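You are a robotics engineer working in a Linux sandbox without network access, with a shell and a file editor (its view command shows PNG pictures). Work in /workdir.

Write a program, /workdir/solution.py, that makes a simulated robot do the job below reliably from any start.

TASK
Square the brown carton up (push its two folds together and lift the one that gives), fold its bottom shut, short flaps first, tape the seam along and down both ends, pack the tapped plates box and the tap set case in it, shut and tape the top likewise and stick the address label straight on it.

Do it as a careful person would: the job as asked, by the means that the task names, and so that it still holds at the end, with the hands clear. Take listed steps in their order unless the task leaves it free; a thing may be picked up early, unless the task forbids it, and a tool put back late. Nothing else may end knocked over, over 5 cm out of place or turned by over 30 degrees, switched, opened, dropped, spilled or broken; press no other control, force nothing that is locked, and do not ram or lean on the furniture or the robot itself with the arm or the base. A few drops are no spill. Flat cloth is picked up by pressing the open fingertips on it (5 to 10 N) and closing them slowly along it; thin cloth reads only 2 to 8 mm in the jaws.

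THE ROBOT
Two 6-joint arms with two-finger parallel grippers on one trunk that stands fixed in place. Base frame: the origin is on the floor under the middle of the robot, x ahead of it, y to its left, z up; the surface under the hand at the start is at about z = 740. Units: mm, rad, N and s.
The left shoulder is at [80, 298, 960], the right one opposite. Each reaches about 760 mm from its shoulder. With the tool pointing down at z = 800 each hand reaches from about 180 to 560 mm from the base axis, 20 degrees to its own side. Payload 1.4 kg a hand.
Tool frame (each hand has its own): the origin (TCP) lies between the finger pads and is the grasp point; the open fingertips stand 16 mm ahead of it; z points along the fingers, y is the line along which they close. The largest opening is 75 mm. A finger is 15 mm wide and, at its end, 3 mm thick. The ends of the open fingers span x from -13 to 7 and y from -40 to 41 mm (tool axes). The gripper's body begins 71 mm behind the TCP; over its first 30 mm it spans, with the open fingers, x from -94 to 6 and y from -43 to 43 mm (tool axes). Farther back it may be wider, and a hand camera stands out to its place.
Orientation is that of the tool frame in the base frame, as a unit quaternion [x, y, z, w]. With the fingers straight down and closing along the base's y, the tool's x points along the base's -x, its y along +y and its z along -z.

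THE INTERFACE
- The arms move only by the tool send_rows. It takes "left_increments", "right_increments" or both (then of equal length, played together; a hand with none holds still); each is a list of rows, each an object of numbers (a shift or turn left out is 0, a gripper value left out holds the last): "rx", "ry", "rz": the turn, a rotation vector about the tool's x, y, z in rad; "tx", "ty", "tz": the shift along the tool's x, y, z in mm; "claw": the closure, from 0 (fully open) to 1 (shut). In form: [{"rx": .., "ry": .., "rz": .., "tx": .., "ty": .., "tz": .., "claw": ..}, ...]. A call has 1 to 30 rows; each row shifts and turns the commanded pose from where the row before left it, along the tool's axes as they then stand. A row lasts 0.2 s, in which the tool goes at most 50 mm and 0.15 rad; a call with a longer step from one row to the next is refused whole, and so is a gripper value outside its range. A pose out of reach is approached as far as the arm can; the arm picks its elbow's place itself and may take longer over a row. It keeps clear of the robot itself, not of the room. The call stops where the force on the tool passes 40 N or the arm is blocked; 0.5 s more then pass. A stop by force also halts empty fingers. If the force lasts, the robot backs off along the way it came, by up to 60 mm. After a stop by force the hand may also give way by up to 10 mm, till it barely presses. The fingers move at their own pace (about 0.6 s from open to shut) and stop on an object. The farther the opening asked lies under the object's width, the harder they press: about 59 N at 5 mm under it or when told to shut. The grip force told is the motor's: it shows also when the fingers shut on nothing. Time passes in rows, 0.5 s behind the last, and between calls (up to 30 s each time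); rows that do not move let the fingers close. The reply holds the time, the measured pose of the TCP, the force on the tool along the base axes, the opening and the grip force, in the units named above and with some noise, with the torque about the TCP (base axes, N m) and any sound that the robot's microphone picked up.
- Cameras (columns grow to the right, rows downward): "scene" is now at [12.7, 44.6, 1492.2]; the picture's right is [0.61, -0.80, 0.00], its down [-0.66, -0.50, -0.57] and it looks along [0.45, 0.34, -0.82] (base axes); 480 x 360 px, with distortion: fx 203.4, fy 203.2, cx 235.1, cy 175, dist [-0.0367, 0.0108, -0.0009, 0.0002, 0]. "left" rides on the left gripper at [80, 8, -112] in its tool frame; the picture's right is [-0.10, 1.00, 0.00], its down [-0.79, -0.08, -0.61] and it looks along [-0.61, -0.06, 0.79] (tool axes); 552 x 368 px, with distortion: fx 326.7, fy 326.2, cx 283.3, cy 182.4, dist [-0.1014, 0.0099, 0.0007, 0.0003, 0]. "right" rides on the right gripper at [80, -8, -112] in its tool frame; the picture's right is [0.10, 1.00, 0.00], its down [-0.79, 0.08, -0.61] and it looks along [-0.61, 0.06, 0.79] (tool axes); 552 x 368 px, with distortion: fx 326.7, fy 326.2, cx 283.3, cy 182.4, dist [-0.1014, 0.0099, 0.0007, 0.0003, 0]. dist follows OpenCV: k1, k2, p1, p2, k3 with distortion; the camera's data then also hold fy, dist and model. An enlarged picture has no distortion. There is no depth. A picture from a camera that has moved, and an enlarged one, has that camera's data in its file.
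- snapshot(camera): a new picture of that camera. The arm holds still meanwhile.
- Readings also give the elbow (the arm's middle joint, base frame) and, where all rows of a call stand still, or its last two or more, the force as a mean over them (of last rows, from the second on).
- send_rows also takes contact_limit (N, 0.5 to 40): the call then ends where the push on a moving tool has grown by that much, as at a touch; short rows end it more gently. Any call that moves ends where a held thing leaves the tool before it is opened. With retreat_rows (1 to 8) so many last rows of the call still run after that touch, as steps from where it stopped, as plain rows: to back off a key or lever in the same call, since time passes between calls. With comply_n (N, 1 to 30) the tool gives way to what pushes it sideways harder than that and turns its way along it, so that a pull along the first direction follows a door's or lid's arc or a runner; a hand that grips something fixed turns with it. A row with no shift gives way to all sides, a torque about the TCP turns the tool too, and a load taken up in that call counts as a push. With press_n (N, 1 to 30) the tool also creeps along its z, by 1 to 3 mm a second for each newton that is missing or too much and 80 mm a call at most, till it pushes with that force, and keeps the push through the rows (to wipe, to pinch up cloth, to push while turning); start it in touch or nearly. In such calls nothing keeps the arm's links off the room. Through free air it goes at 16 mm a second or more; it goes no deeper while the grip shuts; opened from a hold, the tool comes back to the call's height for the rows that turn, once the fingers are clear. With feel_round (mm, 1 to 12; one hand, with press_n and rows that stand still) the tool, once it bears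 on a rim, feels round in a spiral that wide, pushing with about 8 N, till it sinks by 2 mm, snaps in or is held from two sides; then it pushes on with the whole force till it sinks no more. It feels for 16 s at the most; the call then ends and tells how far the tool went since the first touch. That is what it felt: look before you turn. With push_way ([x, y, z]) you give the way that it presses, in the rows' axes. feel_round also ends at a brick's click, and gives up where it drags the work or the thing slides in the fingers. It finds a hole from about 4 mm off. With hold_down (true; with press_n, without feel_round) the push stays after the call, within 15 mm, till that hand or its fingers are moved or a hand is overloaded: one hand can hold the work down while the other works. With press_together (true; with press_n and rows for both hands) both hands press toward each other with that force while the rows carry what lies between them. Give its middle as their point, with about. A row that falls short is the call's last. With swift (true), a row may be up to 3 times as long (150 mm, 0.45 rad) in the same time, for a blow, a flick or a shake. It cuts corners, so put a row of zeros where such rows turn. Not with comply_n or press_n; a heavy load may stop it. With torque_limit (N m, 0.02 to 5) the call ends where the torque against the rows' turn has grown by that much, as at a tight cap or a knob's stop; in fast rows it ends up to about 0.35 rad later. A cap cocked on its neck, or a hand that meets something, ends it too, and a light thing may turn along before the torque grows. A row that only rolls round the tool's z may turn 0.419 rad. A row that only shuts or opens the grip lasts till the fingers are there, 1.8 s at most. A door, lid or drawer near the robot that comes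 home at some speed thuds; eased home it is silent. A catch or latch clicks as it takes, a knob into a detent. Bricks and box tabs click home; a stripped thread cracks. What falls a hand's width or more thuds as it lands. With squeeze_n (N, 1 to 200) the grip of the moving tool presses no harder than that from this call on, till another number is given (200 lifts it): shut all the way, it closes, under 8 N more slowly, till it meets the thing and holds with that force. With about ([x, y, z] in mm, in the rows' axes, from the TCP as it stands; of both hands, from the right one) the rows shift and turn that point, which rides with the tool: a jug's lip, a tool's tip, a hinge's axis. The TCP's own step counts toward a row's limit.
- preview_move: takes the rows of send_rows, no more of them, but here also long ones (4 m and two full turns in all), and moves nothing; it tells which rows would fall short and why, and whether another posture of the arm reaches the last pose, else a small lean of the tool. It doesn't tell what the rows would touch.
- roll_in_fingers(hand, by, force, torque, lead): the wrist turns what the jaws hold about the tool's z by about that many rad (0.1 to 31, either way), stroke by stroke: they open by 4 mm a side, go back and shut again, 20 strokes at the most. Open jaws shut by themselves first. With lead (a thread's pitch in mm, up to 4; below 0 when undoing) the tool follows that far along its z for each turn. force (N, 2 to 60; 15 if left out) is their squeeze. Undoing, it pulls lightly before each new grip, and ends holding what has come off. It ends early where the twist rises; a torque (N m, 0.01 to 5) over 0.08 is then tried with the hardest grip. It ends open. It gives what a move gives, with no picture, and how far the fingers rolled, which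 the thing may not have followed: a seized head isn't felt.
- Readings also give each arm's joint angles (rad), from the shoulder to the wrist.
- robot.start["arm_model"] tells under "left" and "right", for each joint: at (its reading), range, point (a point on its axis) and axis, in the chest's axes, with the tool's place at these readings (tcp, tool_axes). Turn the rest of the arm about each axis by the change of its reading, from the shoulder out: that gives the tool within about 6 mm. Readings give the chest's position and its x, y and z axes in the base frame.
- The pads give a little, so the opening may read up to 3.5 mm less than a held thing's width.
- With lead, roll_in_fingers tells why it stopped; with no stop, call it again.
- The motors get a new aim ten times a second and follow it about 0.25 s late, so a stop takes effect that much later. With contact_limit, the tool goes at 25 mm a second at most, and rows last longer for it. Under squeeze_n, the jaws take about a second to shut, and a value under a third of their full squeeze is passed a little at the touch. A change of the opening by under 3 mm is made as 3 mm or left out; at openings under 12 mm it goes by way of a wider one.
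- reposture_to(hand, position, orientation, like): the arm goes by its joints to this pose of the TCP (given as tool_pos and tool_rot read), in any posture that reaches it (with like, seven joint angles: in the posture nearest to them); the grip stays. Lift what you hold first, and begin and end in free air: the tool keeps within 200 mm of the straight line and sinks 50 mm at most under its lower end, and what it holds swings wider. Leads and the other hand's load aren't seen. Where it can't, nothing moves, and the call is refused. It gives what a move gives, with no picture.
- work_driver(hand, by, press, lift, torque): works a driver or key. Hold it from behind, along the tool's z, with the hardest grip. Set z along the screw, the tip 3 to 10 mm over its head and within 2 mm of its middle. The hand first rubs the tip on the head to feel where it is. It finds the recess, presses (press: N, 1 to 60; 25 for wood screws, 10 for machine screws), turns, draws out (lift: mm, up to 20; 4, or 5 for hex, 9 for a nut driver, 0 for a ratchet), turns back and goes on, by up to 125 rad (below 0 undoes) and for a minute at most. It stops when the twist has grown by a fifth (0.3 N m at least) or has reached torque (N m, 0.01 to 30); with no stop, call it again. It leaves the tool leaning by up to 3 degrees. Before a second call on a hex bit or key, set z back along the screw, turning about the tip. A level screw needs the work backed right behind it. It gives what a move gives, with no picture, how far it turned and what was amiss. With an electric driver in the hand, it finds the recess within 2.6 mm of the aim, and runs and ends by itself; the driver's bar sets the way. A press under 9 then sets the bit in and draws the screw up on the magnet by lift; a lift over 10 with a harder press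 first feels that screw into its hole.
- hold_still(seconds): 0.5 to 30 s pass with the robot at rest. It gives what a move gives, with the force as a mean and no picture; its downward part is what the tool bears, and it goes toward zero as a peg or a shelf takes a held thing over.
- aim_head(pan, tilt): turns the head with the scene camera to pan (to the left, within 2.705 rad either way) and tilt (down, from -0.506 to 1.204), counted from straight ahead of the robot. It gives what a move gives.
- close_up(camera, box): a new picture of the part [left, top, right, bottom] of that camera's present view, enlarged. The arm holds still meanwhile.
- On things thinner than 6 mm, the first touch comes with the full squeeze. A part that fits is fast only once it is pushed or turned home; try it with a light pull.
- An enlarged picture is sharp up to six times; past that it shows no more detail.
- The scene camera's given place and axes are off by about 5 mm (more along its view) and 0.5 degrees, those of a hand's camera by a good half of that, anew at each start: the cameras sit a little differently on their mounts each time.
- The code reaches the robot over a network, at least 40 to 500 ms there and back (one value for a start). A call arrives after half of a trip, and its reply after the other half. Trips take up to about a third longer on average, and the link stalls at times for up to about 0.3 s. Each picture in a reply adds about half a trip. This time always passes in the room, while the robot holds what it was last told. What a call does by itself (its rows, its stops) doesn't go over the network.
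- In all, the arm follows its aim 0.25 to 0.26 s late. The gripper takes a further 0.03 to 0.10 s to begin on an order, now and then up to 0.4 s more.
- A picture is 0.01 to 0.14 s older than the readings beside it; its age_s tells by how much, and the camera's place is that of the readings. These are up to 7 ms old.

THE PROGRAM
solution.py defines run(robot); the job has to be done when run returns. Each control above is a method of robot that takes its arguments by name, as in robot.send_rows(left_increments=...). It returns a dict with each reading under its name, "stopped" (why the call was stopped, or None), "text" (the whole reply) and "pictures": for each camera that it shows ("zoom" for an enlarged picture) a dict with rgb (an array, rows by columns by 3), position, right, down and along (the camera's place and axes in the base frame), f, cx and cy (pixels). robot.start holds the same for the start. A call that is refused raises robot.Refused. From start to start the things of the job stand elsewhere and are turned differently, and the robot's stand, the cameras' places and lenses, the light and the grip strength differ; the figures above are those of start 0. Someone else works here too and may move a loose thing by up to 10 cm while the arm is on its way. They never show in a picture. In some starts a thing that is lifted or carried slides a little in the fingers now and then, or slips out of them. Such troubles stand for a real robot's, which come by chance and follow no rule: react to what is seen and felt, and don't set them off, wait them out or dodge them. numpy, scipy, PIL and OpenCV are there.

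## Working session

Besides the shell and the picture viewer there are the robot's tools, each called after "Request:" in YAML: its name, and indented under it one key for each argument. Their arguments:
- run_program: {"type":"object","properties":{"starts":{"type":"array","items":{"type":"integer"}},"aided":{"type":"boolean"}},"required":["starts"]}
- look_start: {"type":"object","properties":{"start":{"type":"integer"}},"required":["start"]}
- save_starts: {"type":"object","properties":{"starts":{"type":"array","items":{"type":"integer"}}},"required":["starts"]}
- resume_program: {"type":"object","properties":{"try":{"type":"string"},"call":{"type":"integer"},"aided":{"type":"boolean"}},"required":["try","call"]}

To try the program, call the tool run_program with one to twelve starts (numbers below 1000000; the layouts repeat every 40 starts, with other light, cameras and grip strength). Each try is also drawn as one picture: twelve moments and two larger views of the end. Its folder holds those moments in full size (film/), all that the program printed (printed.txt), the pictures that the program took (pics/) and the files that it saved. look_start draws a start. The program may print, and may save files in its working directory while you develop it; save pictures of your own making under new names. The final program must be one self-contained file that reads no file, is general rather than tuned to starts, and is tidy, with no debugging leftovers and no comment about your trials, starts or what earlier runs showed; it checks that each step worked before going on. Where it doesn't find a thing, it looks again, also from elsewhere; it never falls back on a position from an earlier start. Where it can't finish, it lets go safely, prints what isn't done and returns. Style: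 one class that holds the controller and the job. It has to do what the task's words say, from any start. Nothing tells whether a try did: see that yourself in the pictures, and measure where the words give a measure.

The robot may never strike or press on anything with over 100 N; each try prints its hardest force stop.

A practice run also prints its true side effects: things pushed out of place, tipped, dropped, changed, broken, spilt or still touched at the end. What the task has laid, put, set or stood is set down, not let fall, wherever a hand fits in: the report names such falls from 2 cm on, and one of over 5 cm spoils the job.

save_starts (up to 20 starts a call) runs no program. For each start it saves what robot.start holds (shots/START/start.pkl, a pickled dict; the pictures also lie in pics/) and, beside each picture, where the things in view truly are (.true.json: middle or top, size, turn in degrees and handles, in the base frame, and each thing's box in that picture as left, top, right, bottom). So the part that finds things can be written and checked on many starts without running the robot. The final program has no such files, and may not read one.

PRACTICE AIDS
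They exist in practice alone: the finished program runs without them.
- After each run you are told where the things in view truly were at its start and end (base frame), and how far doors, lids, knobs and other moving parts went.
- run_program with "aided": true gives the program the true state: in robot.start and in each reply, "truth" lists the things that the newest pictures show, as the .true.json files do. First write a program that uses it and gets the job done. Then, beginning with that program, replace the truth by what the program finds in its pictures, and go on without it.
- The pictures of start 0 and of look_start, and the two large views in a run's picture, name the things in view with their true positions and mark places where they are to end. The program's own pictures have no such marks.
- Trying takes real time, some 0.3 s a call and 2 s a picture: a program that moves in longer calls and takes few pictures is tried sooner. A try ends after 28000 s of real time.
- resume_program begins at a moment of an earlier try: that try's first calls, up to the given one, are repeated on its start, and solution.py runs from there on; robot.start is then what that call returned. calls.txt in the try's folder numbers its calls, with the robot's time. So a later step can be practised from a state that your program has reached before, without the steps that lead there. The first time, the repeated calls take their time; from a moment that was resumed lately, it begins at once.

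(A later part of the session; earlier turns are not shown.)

```bash
cd /workdir && wc -l prog/*.py dev/dev.py tools/*.py && cat build && cat prog/10_geometry.py prog/15_poses.py
```

```text
   349 prog/10_geometry.py
   106 prog/15_poses.py
   262 prog/20_vision.py
   176 prog/30_motion.py
   147 prog/40_look.py
    63 prog/50_handling.py
   197 prog/60_carton.py
    65 prog/70_tape.py
   122 dev/dev.py
    51 tools/cal.py
    24 tools/cal2.py
    33 tools/cal3.py
    33 tools/cal4.py
    28 tools/cal5.py
    17 tools/cal6.py
    27 tools/cal7.py
    53 tools/col.py
    12 tools/ed.py
    16 tools/lay.py
    14 tools/m.py
    60 tools/mock.py
     9 tools/mont.py
    13 tools/tile.py
    35 tools/u.py
    48 tools/v.py
  1960 total
#!/usr/bin/env python3
"""build [final] | [-r RUN[_startS] KEY] exp files"""
import sys,glob,pickle,zlib,base64,os,py_compile
os.chdir('/workdir');a=sys.argv[1:]
s=''.join(open(f).read() for f in sorted(glob.glob('prog/*.py')))
open('/tmp/prog.py','w').write(s)
if a!=['final']:
    res,off,key=None,0,None
    if a and a[0]=='-r':
        d=glob.glob('runs/%s*'%a[1])[0] if '_' not in a[1] else 'runs/'+a[1]
        D=pickle.loads(zlib.decompress(open(glob.glob(d+'/**/log.pkl',recursive=True)[0],'rb').read()))
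        key=int(a[2]) if a[2].isdigit() else a[2]
        off,state,readings=D['saved'][key];res=base64.b64encode(zlib.compress(pickle.dumps((state,readings)))).decode()
        print('resume',os.path.basename(d),off);a=a[3:]
    s+='\n\nRESUME, OFFSET, FIRST = %r, %d, %r\n'%(res,off,key)+open('dev/dev.py').read()+''.join(open(f).read() for f in a)
open('solution.py','w').write(s);py_compile.compile('solution.py',doraise=True)
"""Squares a flat carton up, tapes its bottom, packs two items, tapes its top and labels it.

Lengths are in mm, forces in N, joint angles in rad and all other angles in degrees.
A pose is a 4 x 4 matrix; a solid is a list of boxes, each a pose with its three half sizes.
"""
import itertools

import cv2
import numpy as np
from scipy.ndimage import (binary_dilation, binary_erosion, binary_fill_holes, binary_opening,
                           distance_transform_edt, map_coordinates)
from scipy.optimize import least_squares
from scipy.spatial.distance import cdist
from scipy.spatial.transform import Rotation

L, R = 'left', 'right'
SIDE = {L: 1, R: -1}
OTHER = {L: R, R: L}
TABLE = 740.0
AHEAD, LEFT, UP = np.eye(3)
CORNERS = np.array(list(itertools.product((-1, 1), repeat=3)))
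EDGES = np.argwhere(np.triu(CORNERS @ CORNERS.T == 1))


# Geometry

def vec(*parts):
    return np.array(parts, float)


def norm(v):
    return np.linalg.norm(v, axis=-1)


def cross(a, b):
    return a[..., (1, 2, 0)] * b[..., (2, 0, 1)] - a[..., (2, 0, 1)] * b[..., (1, 2, 0)]


def unit(v):
    return np.asarray(v, float) / norm(v)


def sin(angle):
    return np.sin(np.radians(angle))


def cos(angle):
    return np.cos(np.radians(angle))


def bearing(v):
    return np.degrees(np.arctan2(v[1], v[0]))


def wrapped(angle, period=360):
    return (angle + period / 2) % period - period / 2


def rx(angle):
    c, s = cos(angle), sin(angle)
    return np.array([[1, 0, 0], [0, c, -s], [0, s, c]])


def ry(angle):
    c, s = cos(angle), sin(angle)
    return np.array([[c, 0, s], [0, 1, 0], [-s, 0, c]])


def rz(angle):
    c, s = cos(angle), sin(angle)
    return np.array([[c, -s, 0], [s, c, 0], [0, 0, 1]])


def turn(degrees):
    return cv2.Rodrigues(np.radians(degrees))[0]


def rotvec(rot):
    return Rotation.from_matrix(rot[:3, :3]).as_rotvec()


def pose(place=(0, 0, 0), rot=np.eye(3)):
    T = np.eye(4)
    T[:3, 3], T[:3, :3] = place, rot
    return T


def nudge(shift_and_turn):
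    return pose(shift_and_turn[:3], turn(shift_and_turn[3:]))


def inv(T):
    return pose(-T[:3, :3].T @ T[:3, 3], T[:3, :3].T)


def at(T, points):
    return np.asarray(points, float) @ T[:3, :3].T + T[:3, 3]


def shifted(T, by):
    return pose(T[:3, 3] + by, T[:3, :3])


def between(A, B, part):
    return pose(A[:3, 3] + part * (B[:3, 3] - A[:3, 3]), A[:3, :3] @ turn(np.degrees(rotvec(inv(A) @ B)) * part))


def axes(z, x):
    """Tool orientation with the fingers along z and the camera's side toward x."""
    z = unit(z)
    x = unit(x - np.dot(x, z) * z)
    return np.column_stack([x, cross(z, x), z])


def placed(T, solid):
    return [(T @ B, half) for B, half in solid]


def corners(solid):
    return np.array([at(B, CORNERS * half) for B, half in solid])


def balls_of(solid, step=20):
    """Points all through a solid, as balls without a radius."""
    grids = [at(B, list(itertools.product(*[np.linspace(-h, h, 2 + int(2 * h / step)) for h in half])))
             for B, half in solid]
    return np.pad(np.vstack(grids), ((0, 0), (0, 1)))


def gap(balls, solid):
    """The least distance of balls (x, y, z, radius) from a solid; below 0 where they reach into it."""
    frames, halves = np.array([B for B, _ in solid]), np.array([half for _, half in solid])
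    out = abs((balls[:, :3] - frames[:, None, :3, 3]) @ frames[:, :3, :3]) - halves[:, None]
    return (norm(np.maximum(out, 0)) + np.minimum(out.max(-1), 0) - balls[:, 3]).min()


# The arms

JOINT_LOW = vec(-2.58, -1.535, 0.035, -1.535, -1.535, -2.059)
JOINT_HIGH = vec(2.58, 2.059, 3.054, 1.535, 1.535, 2.059)
UPPER_ARM, FOREARM, FOREARM_BEND = 264.0, np.hypot(245.0, 60.0), np.arctan2(60.0, 245.0)
STIFFNESS = vec(250, 250, 250, 14, 13, 9) * 1000  # of the motors, N mm a rad
SAG = np.radians(vec(0, 0.04, 0.04, 0.35, 0.35, 0)) / 1000  # of the links behind the motors, rad a N mm
TIP, CAMERA = vec(0, 0, 15), vec(80, 0, -112)
OPEN_TIPS = np.array([(6.7, -39, 16), (6.7, 39, 16)])


def base(hand):
    return vec(60, 300 * SIDE[hand], 960)


def arm_points(hand, q):
    """Shoulder, elbow, the wrist's pitch and yaw joints, and the tool's pose."""
    d = np.degrees(q)
    M = rz(d[0])
    shoulder = base(hand) + 20 * M[:, 0]
    M = M @ ry(d[1])
    elbow = shoulder + UPPER_ARM * M[:, 2]
    M = M @ ry(d[2] - 90)
    pitch = elbow + M @ vec(245, 0, 60)
    M = M @ ry(d[3])
    yaw = pitch + 74 * M[:, 0]
    M = M @ rz(d[4]) @ rx(d[5])
    return shoulder, elbow, pitch, yaw, pose(yaw + M @ vec(166.3, 0, -44), M @ ry(90))


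def fk(hand, q):
    return arm_points(hand, q)[4]


def ik(hand, T):
    """Joint angles for a tool pose; out of reach, the elbow is straight."""
    wrist = at(T, (-44, 0, -166.3)) - base(hand)
    q0 = np.arctan2(wrist[1], wrist[0])
    M = rz(-np.degrees(q0)) @ T[:3, :3] @ ry(-90)
    slope = np.arctan2(-M[2, 0], M[0, 0])
    r, z = np.hypot(wrist[0], wrist[1]) - 20 - 74 * np.cos(slope), wrist[2] + 74 * np.sin(slope)
    bend = np.arccos(np.clip((r * r + z * z - UPPER_ARM ** 2 - FOREARM ** 2) / (2 * UPPER_ARM * FOREARM), -1, 1))
    q1 = np.arctan2(r, z) - np.arctan2(FOREARM * np.sin(bend), UPPER_ARM + FOREARM * np.cos(bend))
    q2 = bend + FOREARM_BEND
    return vec(q0, q1, q2, slope - q1 - q2 + np.pi / 2, np.arcsin(np.clip(M[1, 0], -1, 1)),
               np.arctan2(-M[1, 2], M[1, 1]))


def torques(hand, q, point, force):
    """Joint torques with which the arm puts a force on the world at a point."""
    shoulder, elbow, pitch, yaw, T = arm_points(hand, q)
    side = vec(-np.sin(q[0]), np.cos(q[0]), 0)
    origins = np.array([base(hand), shoulder, elbow, pitch, yaw, yaw])
    joints = np.array([UP, side, side, side, cross(unit(yaw - pitch), side), T[:3, 2]])
    return (joints * cross(point - origins, force)).sum(1)


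def sag(hand, q):
    """How far each link hangs behind its motor under the arm's own weight."""
    arm = 14 * (2 * UPPER_ARM * np.sin(q[1]) + FOREARM * np.sin(q[1] + q[2] - FOREARM_BEND))
    return SAG * (torques(hand, q, at(fk(hand, q), (-42, 0, -123)), UP * 14) - arm * np.eye(6)[1])


def loaded(hand, T, *loads):
    """The command under which the soft arm stands at T while it exerts the loads (point, force)."""
    q = ik(hand, T)
    return fk(hand, q + sum(torques(hand, q, point, force) for point, force in loads) * (1 / STIFFNESS + SAG))


def tip_pose(point, rot, tip=TIP):
    return pose(point - rot @ tip, rot)


def eased(hand, T, tip=TIP):
    """The pose, leant outward about a fingertip as far as the arm needs to reach it in comfort."""
    point = at(T, tip)
    side = unit(cross(point - base(hand), UP))
    for lean in range(60):
        leant = tip_pose(point, turn(side * lean) @ T[:3, :3], tip)
        q = ik(hand, leant)
        if q[2] > 0.7 and q[3] < 1.42:
            break
    return leant


FINGER = np.array([(x, y, z, 0)
                   for z, back, thick in ((15, -5, 2), (0, -17, 4.5), (-13, -28, 7), (-28, -42, 15),
                                          (-42, -55, 22), (-56, -97, 30))
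                   for x in np.linspace(back, 7, 2 + (7 - back) // 24) for y in (0, thick)])
PALM = np.array([(x, y, -84, 15) for x in (-81, -56, -32, -7) for y in (-31, 0, 31)]
                + [(-44, 0, z, 30) for z in (-115, -135, -155)] + [(-85, 0, -108, 14)]
                + [(x, 0, -125, 5) for x in range(-5, 75, 12)] + [(87, 0, -122, 19)])
RAIL = [(pose((-44, 0, -80)), vec(52, 46, 12))]


def arm_balls(hand, q, opening):
    """The arm and its hand as balls, the fingers first."""
    shoulder, elbow, pitch, yaw, T = arm_points(hand, q)
    finger = FINGER + (0, opening / 2, 0, 0)
    tool = np.vstack([finger, finger * (1, -1, 1, 1), PALM])
    tool[:, :3] = at(T, tool[:, :3])
    side = vec(-np.sin(q[0]), np.cos(q[0]), 0)
    back = cross(unit(yaw - pitch), side)
    links = ([(*(yaw + back * k), 37) for k in (0, 30, 55)] + [(*(pitch + side * k), 33) for k in (-15, 15)]
             + [(*((pitch + yaw) / 2 + back * 30), 30)]
             + [(*point, 36) for point in np.linspace(elbow, pitch, 8)]
             + [(*point, 42) for point in np.linspace(shoulder, elbow, 7)[2:]])
    return np.vstack([tool, links])


# The things. Each has a state that begins with x, y and yaw.

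ROBOT = [(pose((0, 0, 600)), vec(148, 400, 293)), (pose((-110, 0, 1200)), vec(110, 110, 400))]
TABLE_TOP = [(pose((500, 0, TABLE - 50)), vec(600, 1200, 50))]
ITEMS = {'tap set case': vec(125, 50, 28), 'tapped plates box': vec(100, 52, 45)}
ITEM_WEIGHT = 1.5
LABEL, LABEL_LEVEL = vec(114, 76, 0.2), 815.0
LEAFLET_LEAN = 31
HALF_LENGTH, HALF_WIDTH, LONG_HINGE, SHORT_HINGE, FLAP, CARD = 102, 72, 46, 42, 70, 3.6
HALF_FLAT = 172
# The carton's state goes on with its roll about its length (0 standing), its shear (88 when flat) and
# the folds of the flaps at the end that is up when it stands, and at the other.
ROLL, SHEAR, UPPER, LOWER = 3, 4, slice(5, 9), slice(9, 13)
FAR_LONG, NEAR_LONG, LEFT_SHORT, RIGHT_SHORT = range(4)


def form(roll=0, shear=0, upper=0, lower=0):
    return np.r_[roll, shear, np.ones(4) * upper, np.ones(4) * lower]


def on_table(state, height=0.0):
    return pose((state[0], state[1], TABLE + height), rz(state[2]))


def carton_frame(state):
    """The middle of the walls, with x across the carton, y along it and z toward its upper end."""
    lying = max(HALF_WIDTH * cos(state[SHEAR]), 4.5) + CARD / 2
    standing = LONG_HINGE + max(FLAP * cos(state[LOWER][0]), CARD / 2)
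    return on_table(state, lying if state[ROLL] else standing) @ pose(rot=ry(state[ROLL]))


def hinge(state, flap):
    """The middle of an upper flap's crease, with x out of the carton."""
    middle = (HALF_WIDTH, 0, LONG_HINGE) if flap in (FAR_LONG, NEAR_LONG) else (HALF_LENGTH, 0, SHORT_HINGE)
    return carton_frame(state) @ pose(rot=rz((0, 180, 90, 270)[flap])) @ pose(middle)


def carton_solid(state):
    shear = state[SHEAR]
    length, width = vec(HALF_LENGTH, HALF_WIDTH) - 2 * (1 - cos(shear))
    across = vec(max(width * cos(shear), 4.5), width * sin(shear), 0)
    walls = [(pose(across), length, LONG_HINGE), (pose(-across, rz(180)), length, LONG_HINGE),
             (pose(LEFT * length, rz(90 + shear)), width, SHORT_HINGE),
             (pose(-LEFT * length, rz(270 + shear)), width, SHORT_HINGE)]
    solid = []
    for (wall, half, height), upper, lower in zip(walls, state[UPPER], state[LOWER]):
        solid.append((wall, vec(CARD / 2, half, height)))
        for end, fold in ((1, upper), (-1, lower)):
            flap = wall @ pose(UP * end * height, ry(-end * fold)) @ pose(UP * end * FLAP / 2)
            solid.append((flap, vec(CARD / 2, half - 3, FLAP / 2)))
    return placed(carton_frame(state), solid)


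# The gun's frame lies in its roller, with x along the handle and y toward the side of the roll.
ROLLER, TAPE_ROLL, GUN_MIDDLE, GUN_WEIGHT = 12, vec(-109, 58, 0), vec(-120, 48, 0), 4.0
GUN_HANDLE = [(pose((-235, 33, 0)), vec(64, 11, 15))]
GUN_HUB = [(pose(TAPE_ROLL + UP * 25, rz(angle)), vec(35, 9.4, 0.5)) for angle in range(0, 180, 30)]
GUN_HEAD = ([(pose(), vec(12, 12, 27)), (pose((-40, 25, 0)), vec(32, 22, 28))]
            + [(pose(TAPE_ROLL, rz(angle)), vec(54, 22, 27)) for angle in range(0, 180, 45)])


def gun_frame(state):
    """For the gun lying on the table; its state gives the middle of the roll."""
    return on_table(state, 29) @ pose(-TAPE_ROLL)


def leaflet_frame(state):
    """The middle of the sheet, with z out of its face; its state gives the middle of its foot."""
    return on_table(state, 3) @ pose(rot=ry(LEAFLET_LEAN - 90)) @ pose((150, 0, 0))


def shape(name, state):
    """The part of a thing that is known by its colour."""
    if name == 'carton':
        return carton_solid(state)
    if name == 'gun':
        return placed(gun_frame(state), GUN_HANDLE + GUN_HUB)
    if name == 'label':
        return [(on_table(state, LABEL_LEVEL - TABLE), LABEL / 2)]
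    if name == 'leaflet':
        return [(leaflet_frame(state), vec(148.5, 210, 1))]
    return [(on_table(state, ITEMS[name][2] / 2), ITEMS[name] / 2)]


def bulk(name, state):
    """The room that a thing takes, with its feeder or stand."""
    if name == 'gun':
        return placed(gun_frame(state), GUN_HANDLE + GUN_HEAD)
    if name == 'label':
        return shape(name, state) + [(on_table(state) @ pose((26, 0, 37)), vec(59, 60, 37))]
    if name == 'leaflet':
        return [(leaflet_frame(state) @ pose((0, 0, -40)), vec(150, 210, 41))]
    return shape(name, state)



def frame(name, state):
    return gun_frame(state) if name == 'gun' else shape(name, state)[0][0]


LOADS = {name: balls_of(solid, 30)[:, :3] for name, solid in [
    ('gun', GUN_HANDLE + GUN_HEAD), ('label', [(pose(), LABEL / 2)]),
    *((name, [(pose(), size / 2)]) for name, size in ITEMS.items())]}


# How the hands meet the things

WORK_SPOT = vec(400, -35, 57)  # where each hand reaches two flaps and the gun runs from end to end
GRIP_WIDTH = {'gun': 22, **{name: size[1] for name, size in ITEMS.items()}}


def item_grip(name, end, offset, pitch=0):
    """The tool's pose in an item's frame, off its middle and pitched toward the camera's side."""
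    height = ITEMS[name][2]
    point = vec(offset, 0, height / 2 - min(height / 2 - 1, 20))
    return pose(rot=rz(end)) @ tip_pose(point, axes((-sin(pitch), 0, -cos(pitch)), AHEAD))


def gun_grip(along, pitch, end):
    """The tool's pose in the gun's frame; at the end 180 the camera's side is toward the roller."""
    return pose((along - 235, 33, -3), axes((sin(pitch), 0, -cos(pitch)), -AHEAD) @ rz(end))


CARRYING_GRIPS = [gun_grip(35, pitch, 0) for pitch in (0, 15)]
TAPING_GRIP = gun_grip(42, 28, 180)


def lid(state):
    """The middle of the standing carton's upper face, with y along the seam."""
    return carton_frame(state) @ pose(UP * (LONG_HINGE + CARD / 2))


def gun_on(state, along, height, slope):
    """The gun's frame in the plane of the seam; its handle rises at a slope toward the end where the tape ends."""
    return lid(state) @ pose((0, along, height), axes(-AHEAD, vec(0, -cos(slope), -sin(slope))))


def seam_hold(state, height, force=0):
    """The left hand's open fingertips on both long flaps."""
    T = eased(L, lid(state) @ tip_pose(vec(0, 55, height), axes((0, -0.5, -0.87), LEFT)))
    return loaded(L, T, (at(T, TIP), -UP * force))


def side_hold(state, height, force=0):
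    """The left hand's shut fingertips on the far long flap, out of the gun's way."""
    T = tip_pose(at(lid(state), (50, 10, height + 2)), axes((-0.1, -0.82, -0.56), -AHEAD))
    return loaded(L, T, (at(T, TIP), -UP * force))


def edge_holds(state, station, spare, heights):
    """Shut fingertips on the table at both folds of the flat carton, to slide it."""
    return {hand: eased(hand, on_table(state) @ tip_pose(vec(station, side * (HALF_FLAT + spare), height),
                                                         axes((0, -0.1 * side, -1), -AHEAD)))
            for (hand, side), height in zip(SIDE.items(), np.ones(2) * heights)}


def fold_holds(state, angle=0, radius=120, back=0, height=0):
    """Shut fingertips at the lying carton's folds: the left one a stop, the right one raising its wall."""
    C = on_table(state, height) @ pose((-10, (HALF_WIDTH - 2) * sin(state[SHEAR]), 0))
    point = vec(0, -HALF_LENGTH - radius * cos(angle), radius * sin(angle))
    return {L: C @ tip_pose(vec(0, HALF_LENGTH + 5 + back, 2), axes((0, -sin(52), -cos(52)), -AHEAD)),
            R: eased(R, C @ tip_pose(point, axes((0, 0.2, -1), -AHEAD)))}


def wall_pinch(point, yaw, spare=0, force=0):
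    """Shut fingertips on both end walls, so that the carton hangs freely from the line between them."""
    poses = {}
    for hand, side in SIDE.items():
        inward = rz(yaw) @ LEFT * -side
        tip = point - inward * (HALF_LENGTH + 1.5 + spare)
        rot = rz(yaw * (0.7 if yaw * side > 0 else 0.2)) @ axes((0, -side * sin(50), -cos(50)), -AHEAD)
        corner = vec(6 * np.clip(rot[:, 0] @ inward * 10, -1, 1), 0, 15)
        poses[hand] = loaded(hand, eased(hand, tip_pose(tip, rot, corner)), (tip, inward * force))
    return poses


def across_hinge(hand, H, tilt, lean):
    """Orientation of fingers that close across a hinge, tilted outward and leant back toward their arm."""
    along = H[:3, 1] * np.sign(H[:3, 1] @ (H[:3, 3] - base(hand)))
    return axes((-H[:3, 0] * sin(tilt) - UP * cos(tilt)) * cos(lean) + along * sin(lean), -along)


def flap_pinch(hand, H, height, out=0):
    """Fingers astride a standing flap."""
    return eased(hand, tip_pose(at(H, (out, 0, height)), across_hinge(hand, H, 0, 24)))


def flap_point(H, angle):
    """The point of a flap's outer face that is pushed, and the way of the push."""
    flap = H @ pose(rot=ry(-angle))
    return at(flap, (CARD / 2, 0, np.interp(angle, (40, 90), (55, 45)))), -flap[:3, 0]


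def on_flap(hand, H, angle, opening=70, tilt=28, lean=0, force=0):
    """The inner one of two open fingers on a flap's outer face."""
    point, way = flap_point(H, angle)
    rot = across_hinge(hand, H, tilt, lean)
    tip = vec(0, -np.sign(rot[:, 1] @ H[:3, 0]) * (opening / 2 + 2), 15)
    return loaded(hand, eased(hand, tip_pose(point, rot, tip), tip), (point, way * force))


def astride(H, angle, opening):
    """The left hand astride the far long flap, with its inner finger on the short flap of a hinge."""
    rot = H[:3, :3] @ axes((-sin(8), 0, -cos(8)), AHEAD)
    return tip_pose(flap_point(H, angle)[0], rot, (-3, -opening / 2, 15))


def together(poses):
    return {hand: [pair[hand] for pair in poses] for hand in poses[0]}
```

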